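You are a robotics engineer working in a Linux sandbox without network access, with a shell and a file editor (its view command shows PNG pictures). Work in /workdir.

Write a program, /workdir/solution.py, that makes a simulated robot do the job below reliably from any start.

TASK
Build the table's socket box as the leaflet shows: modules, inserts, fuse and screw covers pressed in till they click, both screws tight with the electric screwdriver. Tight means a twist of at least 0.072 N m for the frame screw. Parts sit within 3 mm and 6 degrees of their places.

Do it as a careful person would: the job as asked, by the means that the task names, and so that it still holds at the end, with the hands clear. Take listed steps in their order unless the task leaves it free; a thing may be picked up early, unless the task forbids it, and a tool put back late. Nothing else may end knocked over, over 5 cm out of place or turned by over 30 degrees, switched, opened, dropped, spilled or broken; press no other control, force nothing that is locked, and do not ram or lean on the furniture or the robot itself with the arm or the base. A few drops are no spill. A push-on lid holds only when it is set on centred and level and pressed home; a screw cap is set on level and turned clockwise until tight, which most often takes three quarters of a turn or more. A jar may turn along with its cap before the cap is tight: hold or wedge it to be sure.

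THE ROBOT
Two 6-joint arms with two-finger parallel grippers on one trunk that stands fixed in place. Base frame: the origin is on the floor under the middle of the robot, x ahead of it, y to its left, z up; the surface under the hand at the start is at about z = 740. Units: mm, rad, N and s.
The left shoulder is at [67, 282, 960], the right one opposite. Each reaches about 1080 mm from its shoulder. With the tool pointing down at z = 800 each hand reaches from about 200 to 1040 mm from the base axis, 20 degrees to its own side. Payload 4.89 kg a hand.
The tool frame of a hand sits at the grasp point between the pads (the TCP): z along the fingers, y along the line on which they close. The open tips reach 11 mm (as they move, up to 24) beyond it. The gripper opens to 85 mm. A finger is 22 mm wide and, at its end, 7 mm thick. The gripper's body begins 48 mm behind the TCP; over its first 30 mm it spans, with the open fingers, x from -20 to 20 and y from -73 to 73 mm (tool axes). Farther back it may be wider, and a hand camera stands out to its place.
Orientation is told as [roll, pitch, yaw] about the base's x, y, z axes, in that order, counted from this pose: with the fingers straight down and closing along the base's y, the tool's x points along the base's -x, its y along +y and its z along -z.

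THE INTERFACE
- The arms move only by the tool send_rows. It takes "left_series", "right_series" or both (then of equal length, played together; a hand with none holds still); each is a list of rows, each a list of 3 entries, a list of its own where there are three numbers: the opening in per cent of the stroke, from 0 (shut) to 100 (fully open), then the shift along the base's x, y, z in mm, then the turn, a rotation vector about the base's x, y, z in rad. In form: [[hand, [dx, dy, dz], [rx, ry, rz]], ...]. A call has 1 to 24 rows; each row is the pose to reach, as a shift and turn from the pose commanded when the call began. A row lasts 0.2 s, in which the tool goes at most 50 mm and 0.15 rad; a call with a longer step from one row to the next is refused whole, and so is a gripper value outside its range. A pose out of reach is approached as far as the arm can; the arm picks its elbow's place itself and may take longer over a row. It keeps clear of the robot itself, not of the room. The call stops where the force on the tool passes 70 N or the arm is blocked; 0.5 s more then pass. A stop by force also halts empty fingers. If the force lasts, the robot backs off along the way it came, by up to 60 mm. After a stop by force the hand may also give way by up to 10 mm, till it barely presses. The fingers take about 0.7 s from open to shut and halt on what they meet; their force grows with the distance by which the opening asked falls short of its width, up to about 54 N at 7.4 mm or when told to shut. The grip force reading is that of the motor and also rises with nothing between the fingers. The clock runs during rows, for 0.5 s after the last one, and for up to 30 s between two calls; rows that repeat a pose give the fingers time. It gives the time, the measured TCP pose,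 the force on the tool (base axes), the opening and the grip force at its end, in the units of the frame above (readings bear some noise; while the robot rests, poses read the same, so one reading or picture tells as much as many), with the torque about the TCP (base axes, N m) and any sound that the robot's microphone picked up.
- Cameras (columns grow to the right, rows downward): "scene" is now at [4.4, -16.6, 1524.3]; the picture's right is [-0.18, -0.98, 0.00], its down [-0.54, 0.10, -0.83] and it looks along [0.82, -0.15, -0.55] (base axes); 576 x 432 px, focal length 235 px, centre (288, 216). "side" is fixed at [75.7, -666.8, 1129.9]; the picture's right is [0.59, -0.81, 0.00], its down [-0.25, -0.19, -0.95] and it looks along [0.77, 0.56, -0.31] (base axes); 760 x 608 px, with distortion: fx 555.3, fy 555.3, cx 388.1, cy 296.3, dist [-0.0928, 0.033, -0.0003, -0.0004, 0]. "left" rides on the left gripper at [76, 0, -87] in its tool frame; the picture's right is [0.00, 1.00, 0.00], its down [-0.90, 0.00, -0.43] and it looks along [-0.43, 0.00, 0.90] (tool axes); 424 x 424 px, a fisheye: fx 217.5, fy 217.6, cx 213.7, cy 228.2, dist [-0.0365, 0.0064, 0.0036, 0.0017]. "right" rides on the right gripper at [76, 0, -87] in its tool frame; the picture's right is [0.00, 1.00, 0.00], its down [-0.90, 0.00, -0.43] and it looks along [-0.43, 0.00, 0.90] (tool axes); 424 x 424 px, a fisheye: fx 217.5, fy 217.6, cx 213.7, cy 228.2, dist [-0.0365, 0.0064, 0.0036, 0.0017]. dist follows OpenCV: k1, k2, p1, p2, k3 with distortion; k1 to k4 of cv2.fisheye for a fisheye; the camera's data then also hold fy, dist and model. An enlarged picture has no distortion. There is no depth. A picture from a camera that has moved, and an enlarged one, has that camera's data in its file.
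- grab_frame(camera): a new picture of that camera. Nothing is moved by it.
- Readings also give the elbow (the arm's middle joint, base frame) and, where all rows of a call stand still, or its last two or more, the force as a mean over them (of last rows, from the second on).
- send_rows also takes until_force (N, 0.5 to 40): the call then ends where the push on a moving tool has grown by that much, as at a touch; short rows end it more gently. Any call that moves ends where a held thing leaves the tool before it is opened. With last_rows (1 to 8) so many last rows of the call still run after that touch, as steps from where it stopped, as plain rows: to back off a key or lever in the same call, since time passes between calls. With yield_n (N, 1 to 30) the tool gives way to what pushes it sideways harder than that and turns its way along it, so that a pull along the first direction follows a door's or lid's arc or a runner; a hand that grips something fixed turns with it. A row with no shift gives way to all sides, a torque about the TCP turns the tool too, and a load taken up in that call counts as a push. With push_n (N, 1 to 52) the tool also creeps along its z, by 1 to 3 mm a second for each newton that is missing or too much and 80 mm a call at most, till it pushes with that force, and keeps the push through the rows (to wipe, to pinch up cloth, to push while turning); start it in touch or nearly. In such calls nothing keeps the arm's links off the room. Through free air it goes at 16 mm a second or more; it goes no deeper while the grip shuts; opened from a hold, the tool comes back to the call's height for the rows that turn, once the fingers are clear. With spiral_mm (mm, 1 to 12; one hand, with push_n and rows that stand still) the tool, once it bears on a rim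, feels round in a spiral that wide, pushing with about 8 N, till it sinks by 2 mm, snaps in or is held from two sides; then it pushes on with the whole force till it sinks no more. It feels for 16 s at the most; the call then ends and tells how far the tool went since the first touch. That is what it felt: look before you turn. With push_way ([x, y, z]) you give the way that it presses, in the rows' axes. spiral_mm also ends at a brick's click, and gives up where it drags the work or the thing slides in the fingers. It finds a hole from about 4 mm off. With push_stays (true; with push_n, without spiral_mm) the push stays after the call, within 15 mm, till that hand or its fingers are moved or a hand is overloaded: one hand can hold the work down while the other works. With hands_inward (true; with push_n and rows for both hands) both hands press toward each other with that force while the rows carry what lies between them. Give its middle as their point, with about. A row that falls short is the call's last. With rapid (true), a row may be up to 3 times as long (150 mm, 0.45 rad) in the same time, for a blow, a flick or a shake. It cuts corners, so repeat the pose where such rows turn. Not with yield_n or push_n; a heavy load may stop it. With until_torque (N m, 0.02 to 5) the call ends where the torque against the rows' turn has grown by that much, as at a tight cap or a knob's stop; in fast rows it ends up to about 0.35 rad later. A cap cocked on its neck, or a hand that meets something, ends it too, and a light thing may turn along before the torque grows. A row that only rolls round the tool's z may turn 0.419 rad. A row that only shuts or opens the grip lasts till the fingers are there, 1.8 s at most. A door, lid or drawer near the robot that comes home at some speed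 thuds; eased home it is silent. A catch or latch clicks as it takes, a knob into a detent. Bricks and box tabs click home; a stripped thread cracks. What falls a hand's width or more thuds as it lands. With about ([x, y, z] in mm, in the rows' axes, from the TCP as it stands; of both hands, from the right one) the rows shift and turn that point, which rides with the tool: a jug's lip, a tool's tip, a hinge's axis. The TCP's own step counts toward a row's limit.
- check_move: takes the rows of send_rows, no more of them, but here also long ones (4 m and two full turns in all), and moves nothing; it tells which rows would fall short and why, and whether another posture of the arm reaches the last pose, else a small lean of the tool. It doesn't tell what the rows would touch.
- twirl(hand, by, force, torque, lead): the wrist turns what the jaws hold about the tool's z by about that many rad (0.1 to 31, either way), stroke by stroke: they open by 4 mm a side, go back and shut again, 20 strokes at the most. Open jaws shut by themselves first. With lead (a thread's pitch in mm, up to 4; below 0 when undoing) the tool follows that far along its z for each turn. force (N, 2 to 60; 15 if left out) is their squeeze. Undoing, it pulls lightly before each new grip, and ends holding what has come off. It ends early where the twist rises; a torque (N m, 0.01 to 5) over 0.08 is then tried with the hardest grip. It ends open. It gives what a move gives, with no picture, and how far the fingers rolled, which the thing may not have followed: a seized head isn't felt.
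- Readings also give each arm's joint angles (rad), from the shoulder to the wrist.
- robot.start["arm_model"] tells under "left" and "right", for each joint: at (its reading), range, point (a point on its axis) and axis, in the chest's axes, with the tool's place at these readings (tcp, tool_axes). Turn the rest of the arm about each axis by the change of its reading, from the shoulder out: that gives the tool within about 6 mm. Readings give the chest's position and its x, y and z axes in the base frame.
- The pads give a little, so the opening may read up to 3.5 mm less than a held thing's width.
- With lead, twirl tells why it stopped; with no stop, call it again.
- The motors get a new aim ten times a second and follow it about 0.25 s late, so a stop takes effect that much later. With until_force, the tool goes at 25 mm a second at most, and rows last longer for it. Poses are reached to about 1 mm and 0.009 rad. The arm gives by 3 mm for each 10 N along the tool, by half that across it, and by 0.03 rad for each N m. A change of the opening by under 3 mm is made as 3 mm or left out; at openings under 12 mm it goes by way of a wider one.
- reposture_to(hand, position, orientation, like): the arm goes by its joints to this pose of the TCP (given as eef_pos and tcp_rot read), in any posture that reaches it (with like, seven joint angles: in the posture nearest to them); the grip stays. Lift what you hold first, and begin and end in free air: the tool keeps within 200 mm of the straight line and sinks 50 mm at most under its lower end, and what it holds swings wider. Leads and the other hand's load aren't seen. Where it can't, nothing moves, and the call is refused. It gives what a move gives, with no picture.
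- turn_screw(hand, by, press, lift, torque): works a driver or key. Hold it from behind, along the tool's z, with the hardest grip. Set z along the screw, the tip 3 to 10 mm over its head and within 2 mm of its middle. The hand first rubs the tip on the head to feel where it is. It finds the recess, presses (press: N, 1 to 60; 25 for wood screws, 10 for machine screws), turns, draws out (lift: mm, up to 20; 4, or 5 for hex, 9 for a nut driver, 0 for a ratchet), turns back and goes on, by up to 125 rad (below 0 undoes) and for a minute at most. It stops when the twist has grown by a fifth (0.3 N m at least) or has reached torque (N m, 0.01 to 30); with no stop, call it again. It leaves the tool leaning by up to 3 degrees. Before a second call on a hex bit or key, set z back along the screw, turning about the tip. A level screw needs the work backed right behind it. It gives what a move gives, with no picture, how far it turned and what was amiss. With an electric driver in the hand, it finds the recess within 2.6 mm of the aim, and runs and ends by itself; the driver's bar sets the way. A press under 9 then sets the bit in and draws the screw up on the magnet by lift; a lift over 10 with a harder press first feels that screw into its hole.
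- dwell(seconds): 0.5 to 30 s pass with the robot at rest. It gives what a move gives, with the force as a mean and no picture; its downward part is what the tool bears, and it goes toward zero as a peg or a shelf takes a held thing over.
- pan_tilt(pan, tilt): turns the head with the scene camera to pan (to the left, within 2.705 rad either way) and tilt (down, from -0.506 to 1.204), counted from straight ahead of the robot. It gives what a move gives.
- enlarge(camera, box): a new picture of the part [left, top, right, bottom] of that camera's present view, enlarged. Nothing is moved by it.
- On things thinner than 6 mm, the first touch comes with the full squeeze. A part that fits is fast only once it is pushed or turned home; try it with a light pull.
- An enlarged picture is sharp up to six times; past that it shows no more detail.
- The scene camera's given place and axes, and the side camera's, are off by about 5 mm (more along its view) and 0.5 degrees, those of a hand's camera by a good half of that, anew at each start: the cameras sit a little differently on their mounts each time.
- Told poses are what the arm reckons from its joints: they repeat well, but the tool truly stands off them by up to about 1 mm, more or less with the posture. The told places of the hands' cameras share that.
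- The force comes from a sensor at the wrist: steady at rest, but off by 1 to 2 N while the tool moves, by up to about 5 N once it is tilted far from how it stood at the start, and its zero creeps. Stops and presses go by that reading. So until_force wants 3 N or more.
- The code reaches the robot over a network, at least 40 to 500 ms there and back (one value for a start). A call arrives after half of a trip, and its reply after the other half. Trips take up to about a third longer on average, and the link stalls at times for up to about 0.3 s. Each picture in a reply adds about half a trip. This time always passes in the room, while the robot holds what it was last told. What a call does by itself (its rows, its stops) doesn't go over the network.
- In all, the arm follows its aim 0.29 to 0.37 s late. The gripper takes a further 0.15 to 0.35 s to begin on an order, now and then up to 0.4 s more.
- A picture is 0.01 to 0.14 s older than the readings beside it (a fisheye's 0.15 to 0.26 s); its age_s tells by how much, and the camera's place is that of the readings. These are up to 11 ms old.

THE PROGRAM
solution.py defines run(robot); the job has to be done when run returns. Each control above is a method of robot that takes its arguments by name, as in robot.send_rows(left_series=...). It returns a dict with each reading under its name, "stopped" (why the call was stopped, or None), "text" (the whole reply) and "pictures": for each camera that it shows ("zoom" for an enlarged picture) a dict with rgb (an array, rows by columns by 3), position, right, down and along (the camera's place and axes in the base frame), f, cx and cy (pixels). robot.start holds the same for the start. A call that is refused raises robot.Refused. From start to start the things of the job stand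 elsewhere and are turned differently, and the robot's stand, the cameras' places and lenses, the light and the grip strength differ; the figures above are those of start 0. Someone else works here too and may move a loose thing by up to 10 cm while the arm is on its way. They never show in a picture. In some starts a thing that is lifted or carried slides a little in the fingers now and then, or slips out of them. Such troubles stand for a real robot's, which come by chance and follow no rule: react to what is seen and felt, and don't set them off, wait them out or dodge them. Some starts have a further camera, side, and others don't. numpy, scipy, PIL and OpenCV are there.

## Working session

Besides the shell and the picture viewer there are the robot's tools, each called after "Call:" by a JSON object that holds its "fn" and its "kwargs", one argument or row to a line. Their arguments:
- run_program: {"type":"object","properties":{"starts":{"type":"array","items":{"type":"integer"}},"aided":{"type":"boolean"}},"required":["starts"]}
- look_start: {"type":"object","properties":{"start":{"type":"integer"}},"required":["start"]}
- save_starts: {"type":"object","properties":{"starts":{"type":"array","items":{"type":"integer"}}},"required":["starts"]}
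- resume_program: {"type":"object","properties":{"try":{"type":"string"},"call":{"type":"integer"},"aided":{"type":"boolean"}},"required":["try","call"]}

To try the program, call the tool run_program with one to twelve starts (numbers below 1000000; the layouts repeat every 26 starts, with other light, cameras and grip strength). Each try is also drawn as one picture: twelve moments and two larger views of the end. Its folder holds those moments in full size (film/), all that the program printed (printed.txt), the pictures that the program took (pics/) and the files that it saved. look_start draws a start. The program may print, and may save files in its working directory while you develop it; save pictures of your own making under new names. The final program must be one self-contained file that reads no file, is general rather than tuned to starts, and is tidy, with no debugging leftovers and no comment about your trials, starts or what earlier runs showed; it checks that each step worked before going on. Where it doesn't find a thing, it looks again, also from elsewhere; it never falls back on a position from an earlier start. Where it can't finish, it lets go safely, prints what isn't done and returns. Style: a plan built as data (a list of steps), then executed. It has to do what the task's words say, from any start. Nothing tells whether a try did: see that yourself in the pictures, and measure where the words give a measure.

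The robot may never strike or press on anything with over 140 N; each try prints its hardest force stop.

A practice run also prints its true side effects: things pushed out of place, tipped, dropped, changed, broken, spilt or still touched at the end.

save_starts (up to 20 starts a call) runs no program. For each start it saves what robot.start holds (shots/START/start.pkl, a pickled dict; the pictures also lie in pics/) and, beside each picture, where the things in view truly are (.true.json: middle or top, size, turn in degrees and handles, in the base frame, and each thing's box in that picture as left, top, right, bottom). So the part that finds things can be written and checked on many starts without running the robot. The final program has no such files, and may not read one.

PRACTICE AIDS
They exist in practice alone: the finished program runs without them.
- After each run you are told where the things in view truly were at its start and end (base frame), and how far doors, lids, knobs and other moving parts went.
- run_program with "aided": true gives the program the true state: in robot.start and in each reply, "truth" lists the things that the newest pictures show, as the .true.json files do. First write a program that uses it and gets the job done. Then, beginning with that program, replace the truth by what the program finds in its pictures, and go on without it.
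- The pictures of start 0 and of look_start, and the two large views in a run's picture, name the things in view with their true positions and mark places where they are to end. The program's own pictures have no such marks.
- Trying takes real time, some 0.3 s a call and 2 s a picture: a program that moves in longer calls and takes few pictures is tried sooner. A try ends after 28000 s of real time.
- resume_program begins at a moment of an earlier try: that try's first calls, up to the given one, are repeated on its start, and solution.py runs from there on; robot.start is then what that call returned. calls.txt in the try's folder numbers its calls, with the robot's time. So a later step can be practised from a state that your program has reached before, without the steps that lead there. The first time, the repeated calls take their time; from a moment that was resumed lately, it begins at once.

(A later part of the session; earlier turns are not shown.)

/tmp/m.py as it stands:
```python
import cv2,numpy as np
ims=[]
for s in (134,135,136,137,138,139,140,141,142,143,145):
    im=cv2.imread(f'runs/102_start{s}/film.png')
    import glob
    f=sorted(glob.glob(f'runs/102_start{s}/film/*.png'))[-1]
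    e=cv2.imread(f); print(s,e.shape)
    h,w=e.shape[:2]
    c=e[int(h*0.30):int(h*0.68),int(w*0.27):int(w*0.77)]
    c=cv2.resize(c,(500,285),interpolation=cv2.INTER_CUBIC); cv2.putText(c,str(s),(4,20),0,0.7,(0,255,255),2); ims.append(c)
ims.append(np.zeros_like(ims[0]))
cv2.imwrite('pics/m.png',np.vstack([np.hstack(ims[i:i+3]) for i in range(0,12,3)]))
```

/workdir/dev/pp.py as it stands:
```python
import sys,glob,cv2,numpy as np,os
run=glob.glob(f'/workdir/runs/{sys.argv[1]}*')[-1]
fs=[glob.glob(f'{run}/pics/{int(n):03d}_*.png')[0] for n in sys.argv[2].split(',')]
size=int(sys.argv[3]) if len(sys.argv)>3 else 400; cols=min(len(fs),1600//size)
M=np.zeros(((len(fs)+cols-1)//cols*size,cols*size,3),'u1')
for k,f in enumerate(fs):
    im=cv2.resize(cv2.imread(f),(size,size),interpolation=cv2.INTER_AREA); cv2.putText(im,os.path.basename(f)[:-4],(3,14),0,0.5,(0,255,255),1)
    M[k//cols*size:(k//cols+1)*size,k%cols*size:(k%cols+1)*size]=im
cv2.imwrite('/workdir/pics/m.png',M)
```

Call:
{"fn": "run_program", "kwargs": {
  "starts": [146,147,148,149,150,151,152,153,154,155,156,157],
  "aided": false
}}

```text
start 146: the program ran to its end; ended at 2031 s after 1019 calls; force stops 0; side effects: none; picture: runs/105_start146/film.png
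truly, at the start (base frame, mm): socket box housing middle [843.0, -102.0, 760.0], turned -86.0 degrees; power inlet middle [763.0, -486.0, 753.0], turned -158.0 degrees; cable grommet middle [942.0, -210.0, 753.0], turned 34.0 degrees; trim frame middle [716.0, -77.0, 745.0], turned -90.0 degrees; switch module middle [756.0, 157.0, 763.0], turned 3.0 degrees; mains module middle [945.0, 123.0, 762.0], turned -150.0 degrees; mains module middle [1000.0, -73.0, 762.0], turned 65.0 degrees; charger module middle [682.0, 280.0, 762.0], turned -159.0 degrees; grey jack carrier middle [770.0, 313.0, 762.0], turned -140.0 degrees; beige jack carrier middle [845.0, 156.0, 762.0], turned -143.0 degrees; blue network insert middle [653.0, -171.0, 747.0], turned 46.0 degrees; yellow network insert middle [832.0, -562.0, 747.0], turned 144.0 degrees; purple video insert middle [700.0, -288.0, 747.0], turned 148.0 degrees; green audio insert middle [767.0, -389.0, 747.0], turned -81.0 degrees; fuse carrier middle [697.0, -532.0, 746.0], turned 153.0 degrees; frame screw middle [696.0, -452.0, 744.0], turned 159.0 degrees
truly, at the end (base frame, mm): socket box housing middle [842.0, -104.0, 760.0], turned -86.0 degrees; power inlet middle [832.0, 68.0, 767.0], turned 93.0 degrees; cable grommet middle [853.0, -278.0, 767.0], turned -86.0 degrees; trim frame middle [842.0, -104.0, 785.0], turned -86.0 degrees; switch module middle [835.0, 18.0, 771.0], turned -86.0 degrees; mains module middle [838.0, -31.0, 770.0], turned 94.0 degrees; mains module middle [841.0, -80.0, 770.0], turned 94.0 degrees; charger module middle [844.0, -129.0, 770.0], turned 94.0 degrees; grey jack carrier middle [847.0, -178.0, 770.0], turned -86.0 degrees; beige jack carrier middle [850.0, -227.0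, 770.0], turned -87.0 degrees; blue network insert middle [846.0, -167.0, 782.0], turned 93.0 degrees; yellow network insert middle [847.0, -188.0, 782.0], turned -86.0 degrees; purple video insert middle [849.0, -216.0, 782.0], turned 94.0 degrees; green audio insert middle [850.0, -237.0, 782.0], turned -88.0 degrees; fuse carrier middle [835.0, 7.0, 784.0], turned -141.0 degrees; frame screw middle [833.0, 50.0, 785.0], turned 29.0 degrees
fit in the switch: the left arm did not get through (stopped in row 8 (left hand): the held thing left the tool; the commanded pose is now the measured one)
fit in the charger: the right arm did not get through (stopped in row 14 (right hand): the held thing left the tool; the commanded pose is now the measured one)
The socket box is built.

start 147: the program ran to its end; ended at 2058 s after 971 calls; force stops 0; side effects: none; picture: runs/105_start147/film.png
truly, at the start (base frame, mm): socket box housing middle [830.0, 100.0, 760.0], turned -90.0 degrees; power inlet middle [697.0, -154.0, 753.0], turned -53.0 degrees; cable grommet middle [970.0, 19.0, 753.0], turned 56.0 degrees; trim frame middle [712.0, 193.0, 745.0], turned -104.0 degrees; switch module middle [787.0, 443.0, 763.0], turned 17.0 degrees; mains module middle [949.0, 516.0, 762.0], turned -19.0 degrees; mains module middle [678.0, 517.0, 762.0], turned -98.0 degrees; charger module middle [963.0, 143.0, 762.0], turned -160.0 degrees; grey jack carrier middle [917.0, 367.0, 762.0], turned -40.0 degrees; beige jack carrier middle [939.0, 282.0, 762.0], turned -114.0 degrees; blue network insert middle [757.0, -318.0, 747.0], turned 149.0 degrees; yellow network insert middle [969.0, -296.0, 747.0], turned 165.0 degrees; purple video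 insert middle [716.0, -56.0, 747.0], turned -87.0 degrees; green audio insert middle [724.0, -270.0, 747.0], turned 54.0 degrees; fuse carrier middle [632.0, -259.0, 746.0], turned 81.0 degrees; screw cover middle [720.0, -412.0, 745.0], turned -39.0 degrees
truly, at the end (base frame, mm): socket box housing middle [832.0, 100.0, 760.0], turned -90.0 degrees; power inlet middle [832.0, 273.0, 767.0], turned 90.0 degrees; cable grommet middle [831.0, -73.0, 767.0], turned -90.0 degrees; trim frame middle [831.0, 99.0, 785.0], turned 90.0 degrees; switch module middle [832.0, 222.0, 771.0], turned -90.0 degrees; mains module middle [832.0, 173.0, 770.0], turned -90.0 degrees; mains module middle [832.0, 124.0, 770.0], turned 90.0 degrees; charger module middle [831.0, 75.0, 770.0], turned -90.0 degrees; grey jack carrier middle [831.0, 26.0, 770.0], turned -90.0 degrees; beige jack carrier middle [831.0, -23.0, 770.0], turned -90.0 degrees; blue network insert middle [831.0, 37.0, 782.0], turned 91.0 degrees; yellow network insert middle [831.0, 16.0, 782.0], turned -91.0 degrees; purple video insert middle [831.0, -12.0, 782.0], turned 90.0 degrees; green audio insert middle [831.0, -33.0, 782.0], turned -91.0 degrees; fuse carrier middle [832.0, 211.0, 784.0], turned -149.0 degrees; frame screw middle [832.0, 255.0, 785.0], turned -126.0 degrees
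fit screw the screw 2: the fingers missed the screw 2
The socket box is built.

start 148: the program ran to its end; ended at 2105 s after 984 calls; force stops 0; side effects: none; picture: runs/105_start148/film.png
truly, at the start (base frame, mm): socket box housing middle [831.0, 27.0, 760.0], turned -89.0 degrees; power inlet middle [900.0, -47.0, 753.0], turned 119.0 degrees; cable grommet middle [758.0, -413.0, 753.0], turned 166.0 degrees; trim frame middle [730.0, 41.0, 745.0], turned -93.0 degrees; switch module middle [825.0, 383.0, 763.0], turned 78.0 degrees; mains module middle [802.0, 293.0, 762.0], turned -61.0 degrees; mains module middle [689.0, 515.0, 762.0], turned 45.0 degrees; charger module middle [955.0, 123.0, 762.0], turned -166.0 degrees; grey jack carrier middle [666.0, 347.0, 762.0], turned -21.0 degrees; beige jack carrier middle [1002.0, 507.0, 762.0], turned 160.0 degrees; blue network insert middle [711.0, -301.0, 747.0], turned -34.0 degrees; yellow network insert middle [815.0, -427.0, 747.0], turned 174.0 degrees; purple video insert middle [742.0, -182.0, 747.0], turned -107.0 degrees; green audio insert middle [645.0, -246.0, 747.0], turned -39.0 degrees; fuse carrier middle [880.0, -307.0, 746.0], turned -120.0 degrees; frame screw middle [935.0, 54.0, 743.0], turned 171.0 degrees
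truly, at the end (base frame, mm): socket box housing middle [831.0, 27.0, 760.0], turned -90.0 degrees; power inlet middle [831.0, 201.0, 767.0], turned 90.0 degrees; cable grommet middle [832.0, -146.0, 767.0], turned -90.0 degrees; trim frame middle [832.0, 27.0, 785.0], turned -90.0 degrees; switch module middle [831.0, 150.0, 771.0], turned -89.0 degrees; mains module middle [831.0, 52.0, 770.0], turned -90.0 degrees; mains module middle [831.0, 101.0, 770.0], turned -90.0 degrees; charger module middle [832.0, 3.0, 770.0], turned 91.0 degrees; grey jack carrier middle [832.0, -46.0, 770.0], turned -90.0 degrees; beige jack carrier middle [832.0, -95.0, 770.0], turned -90.0 degrees; blue network insert middle [832.0, -36.0, 782.0], turned -91.0 degrees; yellow network insert middle [832.0, -57.0, 782.0], turned -88.0 degrees; purple video insert middle [832.0, -85.0, 782.0], turned -89.0 degrees; green audio insert middle [832.0, -106.0, 782.0], turned -90.0 degrees; fuse carrier middle [831.0, 139.0, 784.0], turned -169.0 degrees; frame screw middle [832.0, -128.0, 785.0], turned 149.0 degrees
fit screw the screw 1: the fingers missed the screw 1
fit cover the cover 2: the right arm did not get through (stopped in row 13 (right hand): the held thing left the tool; the commanded pose is now the measured one)
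The socket box is built.

start 149: the program ran to its end; ended at 2104 s after 905 calls; force stops 0; side effects: none; picture: runs/105_start149/film.png
truly, at the start (base frame, mm): socket box housing middle [796.0, 80.0, 760.0], turned -90.0 degrees; power inlet middle [939.0, -51.0, 753.0], turned -70.0 degrees; cable grommet middle [885.0, 0.0, 753.0], turned 143.0 degrees; trim frame middle [690.0, 36.0, 745.0], turned -80.0 degrees; switch module middle [923.0, 214.0, 763.0], turned 64.0 degrees; mains module middle [807.0, 350.0, 762.0], turned 39.0 degrees; mains module middle [934.0, 549.0, 762.0], turned -67.0 degrees; charger module middle [834.0, 426.0, 762.0], turned 88.0 degrees; grey jack carrier middle [727.0, 389.0, 762.0], turned 144.0 degrees; beige jack carrier middle [1018.0, 379.0, 762.0], turned 50.0 degrees; blue network insert middle [778.0, -468.0, 747.0], turned 70.0 degrees; yellow network insert middle [680.0, -376.0, 747.0], turned 139.0 degrees; purple video insert middle [775.0, -212.0, 747.0], turned 115.0 degrees; green audio insert middle [704.0, -295.0, 747.0], turned 130.0 degrees; fuse carrier middle [705.0, -247.0, 746.0], turned 79.0 degrees; frame screw middle [634.0, -236.0, 744.0], turned -145.0 degrees
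truly, at the end (base frame, mm): socket box housing middle [797.0, 80.0, 760.0], turned -90.0 degrees; power inlet middle [797.0, 254.0, 767.0], turned 90.0 degrees; cable grommet middle [797.0, -93.0, 767.0], turned -90.0 degrees; trim frame middle [797.0, 81.0, 785.0], turned -90.0 degrees; switch module middle [797.0, 203.0, 772.0], turned -90.0 degrees; mains module middle [797.0, 105.0, 770.0], turned -90.0 degrees; mains module middle [797.0, 154.0, 770.0], turned -90.0 degrees; charger module middle [797.0, 56.0, 770.0], turned -90.0 degrees; grey jack carrier middle [797.0, 7.0, 770.0], turned -90.0 degrees; beige jack carrier middle [797.0, -42.0, 770.0], turned -90.0 degrees; blue network insert middle [797.0, 17.0, 782.0], turned 91.0 degrees; yellow network insert middle [797.0, -4.0, 782.0], turned -90.0 degrees; purple video insert middle [797.0, -32.0, 782.0], turned 91.0 degrees; green audio insert middle [797.0, -53.0, 782.0], turned -90.0 degrees; fuse carrier middle [797.0, 192.0, 784.0], turned -90.0 degrees; frame screw middle [797.0, -75.0, 785.0], turned 77.0 degrees
fit in the grommet: the grommet is not where it was
The socket box is built.

start 150: the program ran to its end; ended at 921 s after 437 calls; force stops 0; side effects: none; picture: runs/105_start150/film.png
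truly, at the start (base frame, mm): socket box housing middle [791.0, -4.0, 760.0], turned 91.0 degrees; power inlet middle [888.0, -93.0, 753.0], turned -174.0 degrees; cable grommet middle [624.0, -105.0, 753.0], turned 90.0 degrees; trim frame middle [703.0, -62.0, 745.0], turned -89.0 degrees; switch module middle [797.0, 235.0, 763.0], turned 20.0 degrees; mains module middle [891.0, 35.0, 762.0], turned 124.0 degrees; mains module middle [737.0, 396.0, 762.0], turned -117.0 degrees; charger module middle [710.0, 259.0, 762.0], turned 140.0 degrees; grey jack carrier middle [893.0, 159.0, 762.0], turned -135.0 degrees; beige jack carrier middle [956.0, 365.0, 762.0], turned -161.0 degrees; blue network insert middle [853.0, -528.0, 747.0], turned -45.0 degrees; yellow network insert middle [734.0, -285.0, 747.0], turned -169.0 degrees; purple video insert middle [930.0, -445.0, 747.0], turned 168.0 degrees; green audio insert middle [736.0, -498.0, 747.0], turned -83.0 degrees; fuse carrier middle [860.0, -183.0, 746.0], turned 52.0 degrees; screw cover middle [653.0, -343.0, 745.0], turned -53.0 degrees
truly, at the end (base frame, mm): socket box housing middle [791.0, -4.0, 760.0], turned 91.0 degrees; power inlet middle [793.0, -178.0, 767.0], turned -89.0 degrees; cable grommet middle [789.0, 169.0, 767.0], turned 91.0 degrees; trim frame middle [703.0, -62.0, 745.0], turned -89.0 degrees; switch module middle [792.0, -127.0, 771.0], turned 91.0 degrees; mains module middle [792.0, -78.0, 770.0], turned 91.0 degrees; mains module middle [791.0, -29.0, 770.0], turned 91.0 degrees; charger module middle [791.0, 20.0, 770.0], turned 91.0 degrees; grey jack carrier middle [893.0, 159.0, 762.0], turned -135.0 degrees; beige jack carrier middle [956.0, 365.0, 762.0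], turned -161.0 degrees; blue network insert middle [814.0, -367.0, 761.0], turned 124.0 degrees; yellow network insert middle [734.0, -285.0, 747.0], turned -169.0 degrees; purple video insert middle [930.0, -445.0, 747.0], turned 168.0 degrees; green audio insert middle [736.0, -498.0, 747.0], turned -83.0 degrees; fuse carrier middle [860.0, -183.0, 746.0], turned 52.0 degrees; screw cover middle [653.0, -343.0, 745.0], turned -53.0 degrees
fit carrier the grey carrier: the right arm did not get through (stopped in row 14 (right hand): the held thing left the tool; the commanded pose is now the measured one)
fit carrier the grey carrier: the blue insert is not in sight
fit carrier the grey carrier: the blue insert is not where it was
fit carrier the grey carrier: the fingers did not get down beside the blue insert
fit carrier the grey carrier: the blue insert is not where it was
fit carrier the grey carrier: the fingers did not get down beside the blue insert
Not done: fit carrier the grey carrier; fit carrier the beige carrier; fit in the fuse; fit in the blue insert; fit in the yellow insert; fit in the purple insert; fit in the green insert; fit in the frame; fit screw the screw 1; fit screw the screw 2; tighten the screw 1; tighten the screw 2; put in the driver; fit cover the cover 1; fit cover the cover 2

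start 151: the program ran to its end; ended at 1922 s after 968 calls; force stops 0; side effects: none; picture: runs/105_start151/film.png
truly, at the start (base frame, mm): socket box housing middle [830.0, 100.0, 760.0], turned -90.0 degrees; power inlet middle [721.0, 19.0, 753.0], turned 95.0 degrees; cable grommet middle [917.0, -60.0, 753.0], turned 33.0 degrees; trim frame middle [649.0, 58.0, 745.0], turned 91.0 degrees; switch module middle [816.0, 369.0, 763.0], turned -62.0 degrees; mains module middle [916.0, 255.0, 762.0], turned -101.0 degrees; mains module middle [812.0, 467.0, 762.0], turned 117.0 degrees; charger module middle [660.0, 512.0, 762.0], turned 6.0 degrees; grey jack carrier middle [899.0, 436.0, 762.0], turned -66.0 degrees; beige jack carrier middle [677.0, 415.0, 762.0], turned 8.0 degrees; blue network insert middle [746.0, -166.0, 747.0], turned -123.0 degrees; yellow network insert middle [738.0, 201.0, 747.0], turned -36.0 degrees; purple video insert middle [796.0, -417.0, 747.0], turned -150.0 degrees; green audio insert middle [883.0, -240.0, 747.0], turned 87.0 degrees; fuse carrier middle [791.0, -270.0, 746.0], turned -154.0 degrees; frame screw middle [683.0, -190.0, 744.0], turned 87.0 degrees
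truly, at the end (base frame, mm): socket box housing middle [832.0, 100.0, 760.0], turned -90.0 degrees; power inlet middle [830.0, 273.0, 767.0], turned 90.0 degrees; cable grommet middle [833.0, -74.0, 767.0], turned -90.0 degrees; trim frame middle [832.0, 100.0, 785.0], turned 90.0 degrees; switch module middle [831.0, 222.0, 771.0], turned -90.0 degrees; mains module middle [831.0, 173.0, 770.0], turned 90.0 degrees; mains module middle [832.0, 124.0, 770.0], turned 91.0 degrees; charger module middle [832.0, 75.0, 770.0], turned -90.0 degrees; grey jack carrier middle [832.0, 26.0, 770.0], turned -89.0 degrees; beige jack carrier middle [833.0, -23.0, 770.0], turned -90.0 degrees; blue network insert middle [832.0, 37.0, 782.0], turned -89.0 degrees; yellow network insert middle [832.0, 16.0, 782.0], turned -89.0 degrees; purple video insert middle [833.0, -12.0, 782.0], turned 91.0 degrees; green audio insert middle [833.0, -33.0, 782.0], turned -90.0 degrees; fuse carrier middle [831.0, 211.0, 784.0], turned -166.0 degrees; frame screw middle [830.0, 255.0, 785.0], turned 66.0 degrees
fit screw the screw 1: the right arm did not get through (stopped in row 5 (right hand): the force on the tool changed by as much as was asked; the commanded pose now lies on the row's line, as far along as the tool got)
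The socket box is built.

start 152: the program ran to its end; ended at 2009 s after 974 calls; force stops 0; side effects: none; picture: runs/105_start152/film.png
truly, at the start (base frame, mm): socket box housing middle [880.0, 50.0, 760.0], turned -90.0 degrees; power inlet middle [965.0, -113.0, 753.0], turned 168.0 degrees; cable grommet middle [696.0, 9.0, 753.0], turned -170.0 degrees; trim frame middle [764.0, 17.0, 745.0], turned 90.0 degrees; switch module middle [917.0, 472.0, 763.0], turned 134.0 degrees; mains module middle [769.0, 294.0, 762.0], turned -157.0 degrees; mains module middle [955.0, 237.0, 762.0], turned 134.0 degrees; charger module middle [707.0, 379.0, 762.0], turned -134.0 degrees; grey jack carrier middle [768.0, 457.0, 762.0], turned 123.0 degrees; beige jack carrier middle [1081.0, 414.0, 762.0], turned 15.0 degrees; blue network insert middle [903.0, -427.0, 747.0], turned 180.0 degrees; yellow network insert middle [728.0, -225.0, 747.0], turned -97.0 degrees; purple video insert middle [903.0, -370.0, 747.0], turned -165.0 degrees; green audio insert middle [1000.0, -344.0, 747.0], turned 51.0 degrees; fuse carrier middle [945.0, -34.0, 746.0], turned 94.0 degrees; frame screw middle [765.0, -291.0, 743.0], turned -157.0 degrees
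truly, at the end (base frame, mm): socket box housing middle [875.0, 54.0, 760.0], turned -88.0 degrees; power inlet middle [869.0, 227.0, 767.0], turned 92.0 degrees; cable grommet middle [880.0, -119.0, 767.0], turned -88.0 degrees; trim frame middle [874.0, 54.0, 785.0], turned 92.0 degrees; switch module middle [871.0, 177.0, 772.0], turned -88.0 degrees; mains module middle [872.0, 128.0, 770.0], turned 92.0 degrees; mains module middle [874.0, 79.0, 770.0], turned 92.0 degrees; charger module middle [875.0, 30.0, 770.0], turned -88.0 degrees; grey jack carrier middle [877.0, -19.0, 770.0], turned -88.0 degrees; beige jack carrier middle [879.0, -68.0, 770.0], turned -88.0 degrees; blue network insert middle [877.0, -9.0, 782.0], turned 92.0 degrees; yellow network insert middle [877.0, -30.0, 782.0], turned -88.0 degrees; purple video insert middle [878.0, -58.0, 782.0], turned -88.0 degrees; green audio insert middle [879.0, -79.0, 782.0], turned -88.0 degrees; fuse carrier middle [871.0, 165.0, 784.0], turned -84.0 degrees; frame screw middle [870.0, 209.0, 785.0], turned 2.0 degrees
fit in the charger: the charger is not where it was
The socket box is built.

start 153: the program ran to its end; ended at 1991 s after 881 calls; force stops 0; side effects: none; picture: runs/105_start153/film.png
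truly, at the start (base frame, mm): socket box housing middle [805.0, 134.0, 760.0], turned -82.0 degrees; power inlet middle [809.0, -388.0, 753.0], turned 102.0 degrees; cable grommet middle [636.0, -95.0, 753.0], turned -40.0 degrees; trim frame middle [710.0, 100.0, 745.0], turned -90.0 degrees; switch module middle [859.0, 493.0, 763.0], turned -50.0 degrees; mains module middle [640.0, 358.0, 762.0], turned -171.0 degrees; mains module middle [889.0, 382.0, 762.0], turned -172.0 degrees; charger module middle [916.0, 163.0, 762.0], turned 49.0 degrees; grey jack carrier middle [643.0, 453.0, 762.0], turned -156.0 degrees; beige jack carrier middle [679.0, 572.0, 762.0], turned 108.0 degrees; blue network insert middle [682.0, -337.0, 747.0], turned -52.0 degrees; yellow network insert middle [894.0, 32.0, 747.0], turned 108.0 degrees; purple video insert middle [712.0, -262.0, 747.0], turned 60.0 degrees; green audio insert middle [662.0, -166.0, 747.0], turned -110.0 degrees; fuse carrier middle [957.0, -9.0, 746.0], turned -160.0 degrees; frame screw middle [657.0, 95.0, 744.0], turned 2.0 degrees
truly, at the end (base frame, mm): socket box housing middle [804.0, 133.0, 760.0], turned -82.0 degrees; power inlet middle [781.0, 305.0, 767.0], turned 98.0 degrees; cable grommet middle [827.0, -39.0, 767.0], turned -82.0 degrees; trim frame middle [804.0, 134.0, 785.0], turned 98.0 degrees; switch module middle [788.0, 255.0, 771.0], turned -82.0 degrees; mains module middle [794.0, 206.0, 770.0], turned 98.0 degrees; mains module middle [801.0, 157.0, 770.0], turned 98.0 degrees; charger module middle [807.0, 109.0, 770.0], turned -82.0 degrees; grey jack carrier middle [814.0, 60.0, 770.0], turned -82.0 degrees; beige jack carrier middle [820.0, 12.0, 770.0],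 turned -82.0 degrees; blue network insert middle [812.0, 71.0, 782.0], turned -83.0 degrees; yellow network insert middle [815.0, 50.0, 782.0], turned -82.0 degrees; purple video insert middle [819.0, 22.0, 782.0], turned 98.0 degrees; green audio insert middle [822.0, 1.0, 782.0], turned -83.0 degrees; fuse carrier middle [789.0, 244.0, 784.0], turned -123.0 degrees; frame screw middle [783.0, 287.0, 785.0], turned 67.0 degrees
fit in the inlet: the inlet is not where it was
The socket box is built.

start 154: the program ran to its end; ended at 1890 s after 814 calls; force stops 0; side effects: none; picture: runs/105_start154/film.png
truly, at the start (base frame, mm): socket box housing middle [826.0, 80.0, 760.0], turned -88.0 degrees; power inlet middle [836.0, -399.0, 753.0], turned -37.0 degrees; cable grommet middle [944.0, -47.0, 753.0], turned -149.0 degrees; trim frame middle [721.0, 146.0, 745.0], turned -81.0 degrees; switch module middle [908.0, 436.0, 763.0], turned 11.0 degrees; mains module middle [696.0, 431.0, 762.0], turned 8.0 degrees; mains module middle [928.0, 162.0, 762.0], turned 57.0 degrees; charger module middle [797.0, 445.0, 762.0], turned -110.0 degrees; grey jack carrier middle [909.0, 304.0, 762.0], turned -92.0 degrees; beige jack carrier middle [944.0, 369.0, 762.0], turned 176.0 degrees; blue network insert middle [724.0, -392.0, 747.0], turned 82.0 degrees; yellow network insert middle [912.0, -283.0, 747.0], turned 12.0 degrees; purple video insert middle [640.0, -114.0, 747.0], turned -165.0 degrees; green audio insert middle [707.0, -232.0, 747.0], turned -34.0 degrees; fuse carrier middle [742.0, -71.0, 746.0], turned -51.0 degrees; frame screw middle [643.0, -35.0, 743.0], turned -128.0 degrees
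truly, at the end (base frame, mm): socket box housing middle [827.0, 79.0, 760.0], turned -88.0 degrees; power inlet middle [822.0, 253.0, 767.0], turned 92.0 degrees; cable grommet middle [832.0, -94.0, 767.0], turned -88.0 degrees; trim frame middle [826.0, 80.0, 785.0], turned -88.0 degrees; switch module middle [823.0, 202.0, 771.0], turned -88.0 degrees; mains module middle [824.0, 153.0, 770.0], turned -88.0 degrees; mains module middle [826.0, 104.0, 770.0], turned 91.0 degrees; charger module middle [827.0, 55.0, 770.0], turned 92.0 degrees; grey jack carrier middle [829.0, 6.0, 770.0], turned -88.0 degrees; beige jack carrier middle [830.0, -43.0, 770.0], turned -88.0 degrees; blue network insert middle [828.0, 16.0, 782.0], turned 92.0 degrees; yellow network insert middle [829.0, -5.0, 782.0], turned -89.0 degrees; purple video insert middle [830.0, -33.0, 782.0], turned 92.0 degrees; green audio insert middle [830.0, -54.0, 782.0], turned 90.0 degrees; fuse carrier middle [823.0, 191.0, 784.0], turned -148.0 degrees; frame screw middle [822.0, 234.0, 785.0], turned -38.0 degrees
The socket box is built.

start 155: the program ran to its end; ended at 2219 s after 1098 calls; force stops 0; side effects: none; picture: runs/105_start155/film.png
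truly, at the start (base frame, mm): socket box housing middle [884.0, -76.0, 760.0], turned -93.0 degrees; power inlet middle [717.0, -25.0, 753.0], turned 130.0 degrees; cable grommet middle [811.0, -430.0, 753.0], turned -57.0 degrees; trim frame middle [789.0, -30.0, 745.0], turned -87.0 degrees; switch module middle [974.0, 291.0, 763.0], turned 116.0 degrees; mains module middle [774.0, 206.0, 762.0], turned -27.0 degrees; mains module middle [877.0, 321.0, 762.0], turned -72.0 degrees; charger module middle [875.0, 183.0, 762.0], turned 156.0 degrees; grey jack carrier middle [717.0, 379.0, 762.0], turned -66.0 degrees; beige jack carrier middle [984.0, -136.0, 762.0], turned -132.0 degrees; blue network insert middle [743.0, -284.0, 747.0], turned 70.0 degrees; yellow network insert middle [935.0, -357.0, 747.0], turned -64.0 degrees; purple video insert middle [682.0, -80.0, 747.0], turned -102.0 degrees; green audio insert middle [707.0, -577.0, 747.0], turned 72.0 degrees; fuse carrier middle [889.0, -466.0, 746.0], turned 171.0 degrees; frame screw middle [711.0, -137.0, 744.0], turned 149.0 degrees
truly, at the end (base frame, mm): socket box housing middle [886.0, -76.0, 760.0], turned -93.0 degrees; power inlet middle [896.0, 97.0, 767.0], turned 87.0 degrees; cable grommet middle [875.0, -249.0, 767.0], turned -93.0 degrees; trim frame middle [886.0, -76.0, 785.0], turned 87.0 degrees; switch module middle [893.0, 46.0, 771.0], turned -93.0 degrees; mains module middle [890.0, -3.0, 770.0], turned -93.0 degrees; mains module middle [887.0, -52.0, 770.0], turned -93.0 degrees; charger module middle [884.0, -101.0, 770.0], turned -94.0 degrees; grey jack carrier middle [881.0, -149.0, 770.0], turned -94.0 degrees; beige jack carrier middle [878.0, -198.0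, 770.0], turned -93.0 degrees; blue network insert middle [882.0, -139.0, 782.0], turned -94.0 degrees; yellow network insert middle [881.0, -160.0, 782.0], turned -94.0 degrees; purple video insert middle [879.0, -188.0, 782.0], turned -94.0 degrees; green audio insert middle [878.0, -209.0, 782.0], turned -92.0 degrees; fuse carrier middle [892.0, 35.0, 784.0], turned -134.0 degrees; frame screw middle [895.0, 79.0, 785.0], turned 97.0 degrees
fit in the mains 1: the left arm did not get through (stopped in row 9 (left hand): the held thing left the tool; the commanded pose is now the measured one)
fit cover the cover 1: the right arm did not get through (stopped in row 16 (right hand): the held thing left the tool; the commanded pose is now the measured one)
The socket box is built.

start 156: the program ran to its end; ended at 2107 s after 1025 calls; force stops 0; side effects: none; picture: runs/105_start156/film.png
truly, at the start (base frame, mm): socket box housing middle [987.0, -77.0, 760.0], turned -95.0 degrees; power inlet middle [835.0, -59.0, 753.0], turned -32.0 degrees; cable grommet middle [756.0, -573.0, 753.0], turned 95.0 degrees; trim frame middle [739.0, -15.0, 745.0], turned 94.0 degrees; switch module middle [884.0, 390.0, 763.0], turned 163.0 degrees; mains module middle [977.0, 240.0, 762.0], turned -78.0 degrees; mains module middle [743.0, 226.0, 762.0], turned 15.0 degrees; charger module middle [861.0, 144.0, 762.0], turned -120.0 degrees; grey jack carrier middle [883.0, 301.0, 762.0], turned 140.0 degrees; beige jack carrier middle [831.0, 57.0, 762.0], turned -72.0 degrees; blue network insert middle [721.0, -269.0, 747.0], turned 81.0 degrees; yellow network insert middle [763.0, -361.0, 747.0], turned 108.0 degrees; purple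 video insert middle [852.0, -436.0, 747.0], turned -57.0 degrees; green audio insert middle [732.0, -472.0, 747.0], turned -11.0 degrees; fuse carrier middle [738.0, -308.0, 746.0], turned -164.0 degrees; frame screw middle [933.0, -551.0, 743.0], turned 106.0 degrees
truly, at the end (base frame, mm): socket box housing middle [831.0, -88.0, 760.0], turned -84.0 degrees; power inlet middle [813.0, 85.0, 767.0], turned 96.0 degrees; cable grommet middle [849.0, -260.0, 767.0], turned -84.0 degrees; trim frame middle [831.0, -87.0, 785.0], turned 96.0 degrees; switch module middle [818.0, 34.0, 771.0], turned -84.0 degrees; mains module middle [829.0, -63.0, 770.0], turned -84.0 degrees; mains module middle [824.0, -14.0, 770.0], turned -84.0 degrees; charger module middle [834.0, -112.0, 770.0], turned -84.0 degrees; grey jack carrier middle [839.0, -161.0, 770.0], turned -84.0 degrees; beige jack carrier middle [844.0, -209.0, 770.0], turned -84.0 degrees; blue network insert middle [838.0, -150.0, 782.0], turned -85.0 degrees; yellow network insert middle [840.0, -171.0, 782.0], turned -85.0 degrees; purple video insert middle [843.0, -199.0, 782.0], turned 96.0 degrees; green audio insert middle [845.0, -220.0, 782.0], turned -83.0 degrees; fuse carrier middle [820.0, 23.0, 784.0], turned -177.0 degrees; frame screw middle [848.0, -242.0, 785.0], turned 116.0 degrees
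fit cover the cover 1: the right arm did not get through (stopped in row 6 (right hand): the force on the tool changed by as much as was asked; the commanded pose now lies on the row's line, as far along as the tool got)
The socket box is built.

start 157: the program ran to its end; ended at 1852 s after 833 calls; force stops 0; side effects: none; picture: runs/105_start157/film.png
truly, at the start (base frame, mm): socket box housing middle [838.0, 114.0, 760.0], turned -73.0 degrees; power inlet middle [759.0, -202.0, 753.0], turned 50.0 degrees; cable grommet middle [769.0, -131.0, 753.0], turned 24.0 degrees; trim frame middle [709.0, 85.0, 745.0], turned -90.0 degrees; switch module middle [763.0, 510.0, 763.0], turned 108.0 degrees; mains module middle [659.0, 315.0, 762.0], turned 109.0 degrees; mains module middle [671.0, 445.0, 762.0], turned -25.0 degrees; charger module middle [996.0, 367.0, 762.0], turned -53.0 degrees; grey jack carrier middle [862.0, 379.0, 762.0], turned -30.0 degrees; beige jack carrier middle [767.0, 409.0, 762.0], turned 137.0 degrees; blue network insert middle [973.0, 6.0, 747.0], turned 124.0 degrees; yellow network insert middle [749.0, -269.0, 747.0], turned -126.0 degrees; purple video insert middle [723.0, -143.0, 747.0], turned -74.0 degrees; green audio insert middle [647.0, 62.0, 747.0], turned 107.0 degrees; fuse carrier middle [806.0, -379.0, 746.0], turned 56.0 degrees; frame screw middle [849.0, -93.0, 744.0], turned -140.0 degrees
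truly, at the end (base frame, mm): socket box housing middle [837.0, 115.0, 760.0], turned -73.0 degrees; power inlet middle [787.0, 282.0, 767.0], turned 107.0 degrees; cable grommet middle [887.0, -51.0, 767.0], turned -73.0 degrees; trim frame middle [837.0, 115.0, 785.0], turned -73.0 degrees; switch module middle [802.0, 233.0, 771.0], turned -73.0 degrees; mains module middle [816.0, 186.0, 770.0], turned 107.0 degrees; mains module middle [830.0, 139.0, 770.0], turned -73.0 degrees; charger module middle [844.0, 92.0, 770.0], turned -73.0 degrees; grey jack carrier middle [858.0, 45.0, 770.0], turned -73.0 degrees; beige jack carrier middle [872.0, -2.0, 770.0], turned -73.0 degrees; blue network insert middle [855.0, 55.0, 782.0], turned 108.0 degrees; yellow network insert middle [861.0, 35.0, 782.0], turned 106.0 degrees; purple video insert middle [869.0, 8.0, 782.0], turned -73.0 degrees; green audio insert middle [875.0, -12.0, 782.0], turned -73.0 degrees; fuse carrier middle [805.0, 222.0, 784.0], turned -148.0 degrees; frame screw middle [793.0, 264.0, 785.0], turned 59.0 degrees
The socket box is built.
```

```bash
cd /workdir; ls runs/105_start150/pics | grep png | tail -80 | tr '\n' ' '; echo; grep enlarge runs/105_start150/calls.txt | awk '{print $1}' | tail -80 | tr '\n' ' '; sed -i 's/for s in (134.*/for s in (146,147,148,149,151,152,153,154,155,156,157):/; s/102_start/105_start/g; s#pics/m.png#pics/ends.png#' /tmp/m.py; python3 /tmp/m.py >/dev/null
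```

```text
263_zoom.png 267_zoom.png 270_zoom.png 272_zoom.png 274_zoom.png 276_zoom.png 278_zoom.png 280_zoom.png 286_zoom.png 288_zoom.png 290_zoom.png 292_zoom.png 294_zoom.png 296_zoom.png 299_zoom.png 302_zoom.png 304_zoom.png 306_zoom.png 308_zoom.png 310_zoom.png 312_zoom.png 317_zoom.png 321_zoom.png 324_zoom.png 327_zoom.png 331_zoom.png 336_zoom.png 338_zoom.png 340_zoom.png 342_zoom.png 344_zoom.png 346_zoom.png 350_zoom.png 352_zoom.png 354_zoom.png 356_zoom.png 358_zoom.png 360_zoom.png 362_zoom.png 367_zoom.png 371_zoom.png 376_zoom.png 379_zoom.png 383_zoom.png 393_zoom.png 395_zoom.png 397_zoom.png 399_zoom.png 402_zoom.png 404_zoom.png 408_zoom.png 410_zoom.png 412_zoom.png 414_zoom.png 416_zoom.png 418_zoom.png 420_zoom.png 425_zoom.png 428_zoom.png 430_zoom.png 433_zoom.png 436_zoom.png 441_zoom.png 443_zoom.png 445_zoom.png 447_zoom.png 449_zoom.png 451_zoom.png 454_zoom.png 456_zoom.png 458_zoom.png 460_zoom.png 462_zoom.png 464_zoom.png 467_zoom.png 470_zoom.png 473_zoom.png 475_zoom.png 477_zoom.png 480_zoom.png 
224 228 230 232 234 236 238 240 245 247 249 251 253 255 258 260 262 264 266 268 270 274 278 281 284 287 292 294 296 298 300 302 305 307 309 311 313 315 317 321 325 330 333 336 346 348 350 352 354 356 360 362 364 366 368 370 372 376 379 381 384 387 391 393 395 397 399 401 404 406 408 410 412 414 416 419 422 424 426 429 
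```

View /workdir/pics/ends.png

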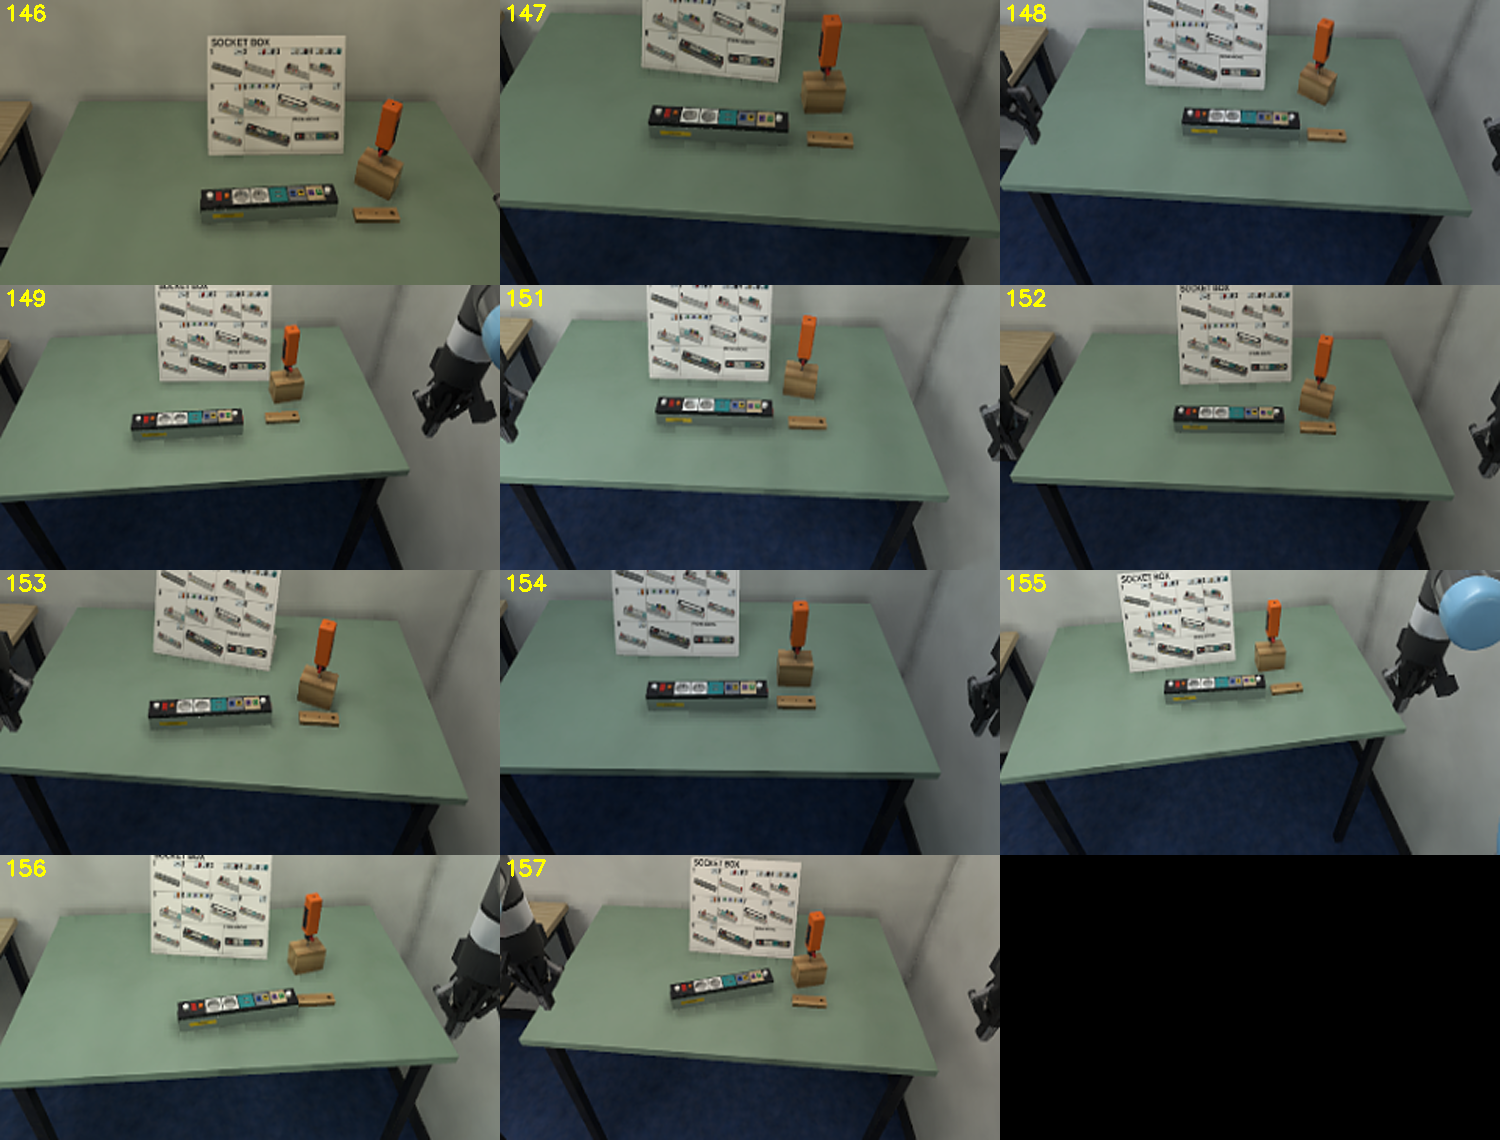

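```bash
cd /workdir; python3 dev/pp.py 105_start150 317,321,324,327,331,367,371,376,379,383,470,480 266
```

```text
(no output)
```

View /workdir/pics/m.png

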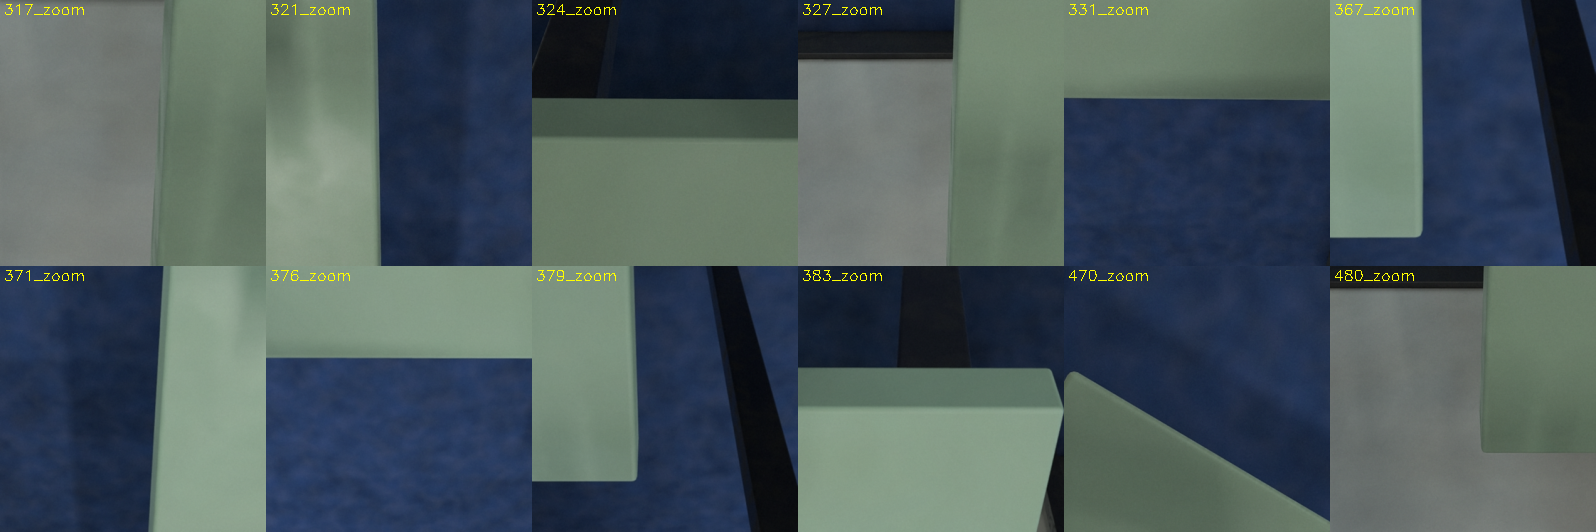

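```bash
cd /workdir; python3 dev/pp.py 105_start150 263,267,286,288,290,292,294,296 400; sed -n 222,246p runs/105_start150/calls.txt | tr '\n' ';'
```

```text
222 467.8 s enlarge;223 470.2 s send_rows;224 470.4 s enlarge;225 472.4 s send_rows;226 475.8 s send_rows;227 478.4 s send_rows;228 478.7 s enlarge;229 480.9 s send_rows;230 481.1 s enlarge;231 483.3 s send_rows;232 483.5 s enlarge;233 485.6 s send_rows;234 485.8 s enlarge;235 488.0 s send_rows;236 488.2 s enlarge;237 490.4 s send_rows;238 490.6 s enlarge;239 503.7 s send_rows;240 503.9 s enlarge;241 506.0 s send_rows;242 507.7 s send_rows;243 511.6 s send_rows;244 514.1 s send_rows;245 514.4 s enlarge;246 516.6 s send_rows;
```

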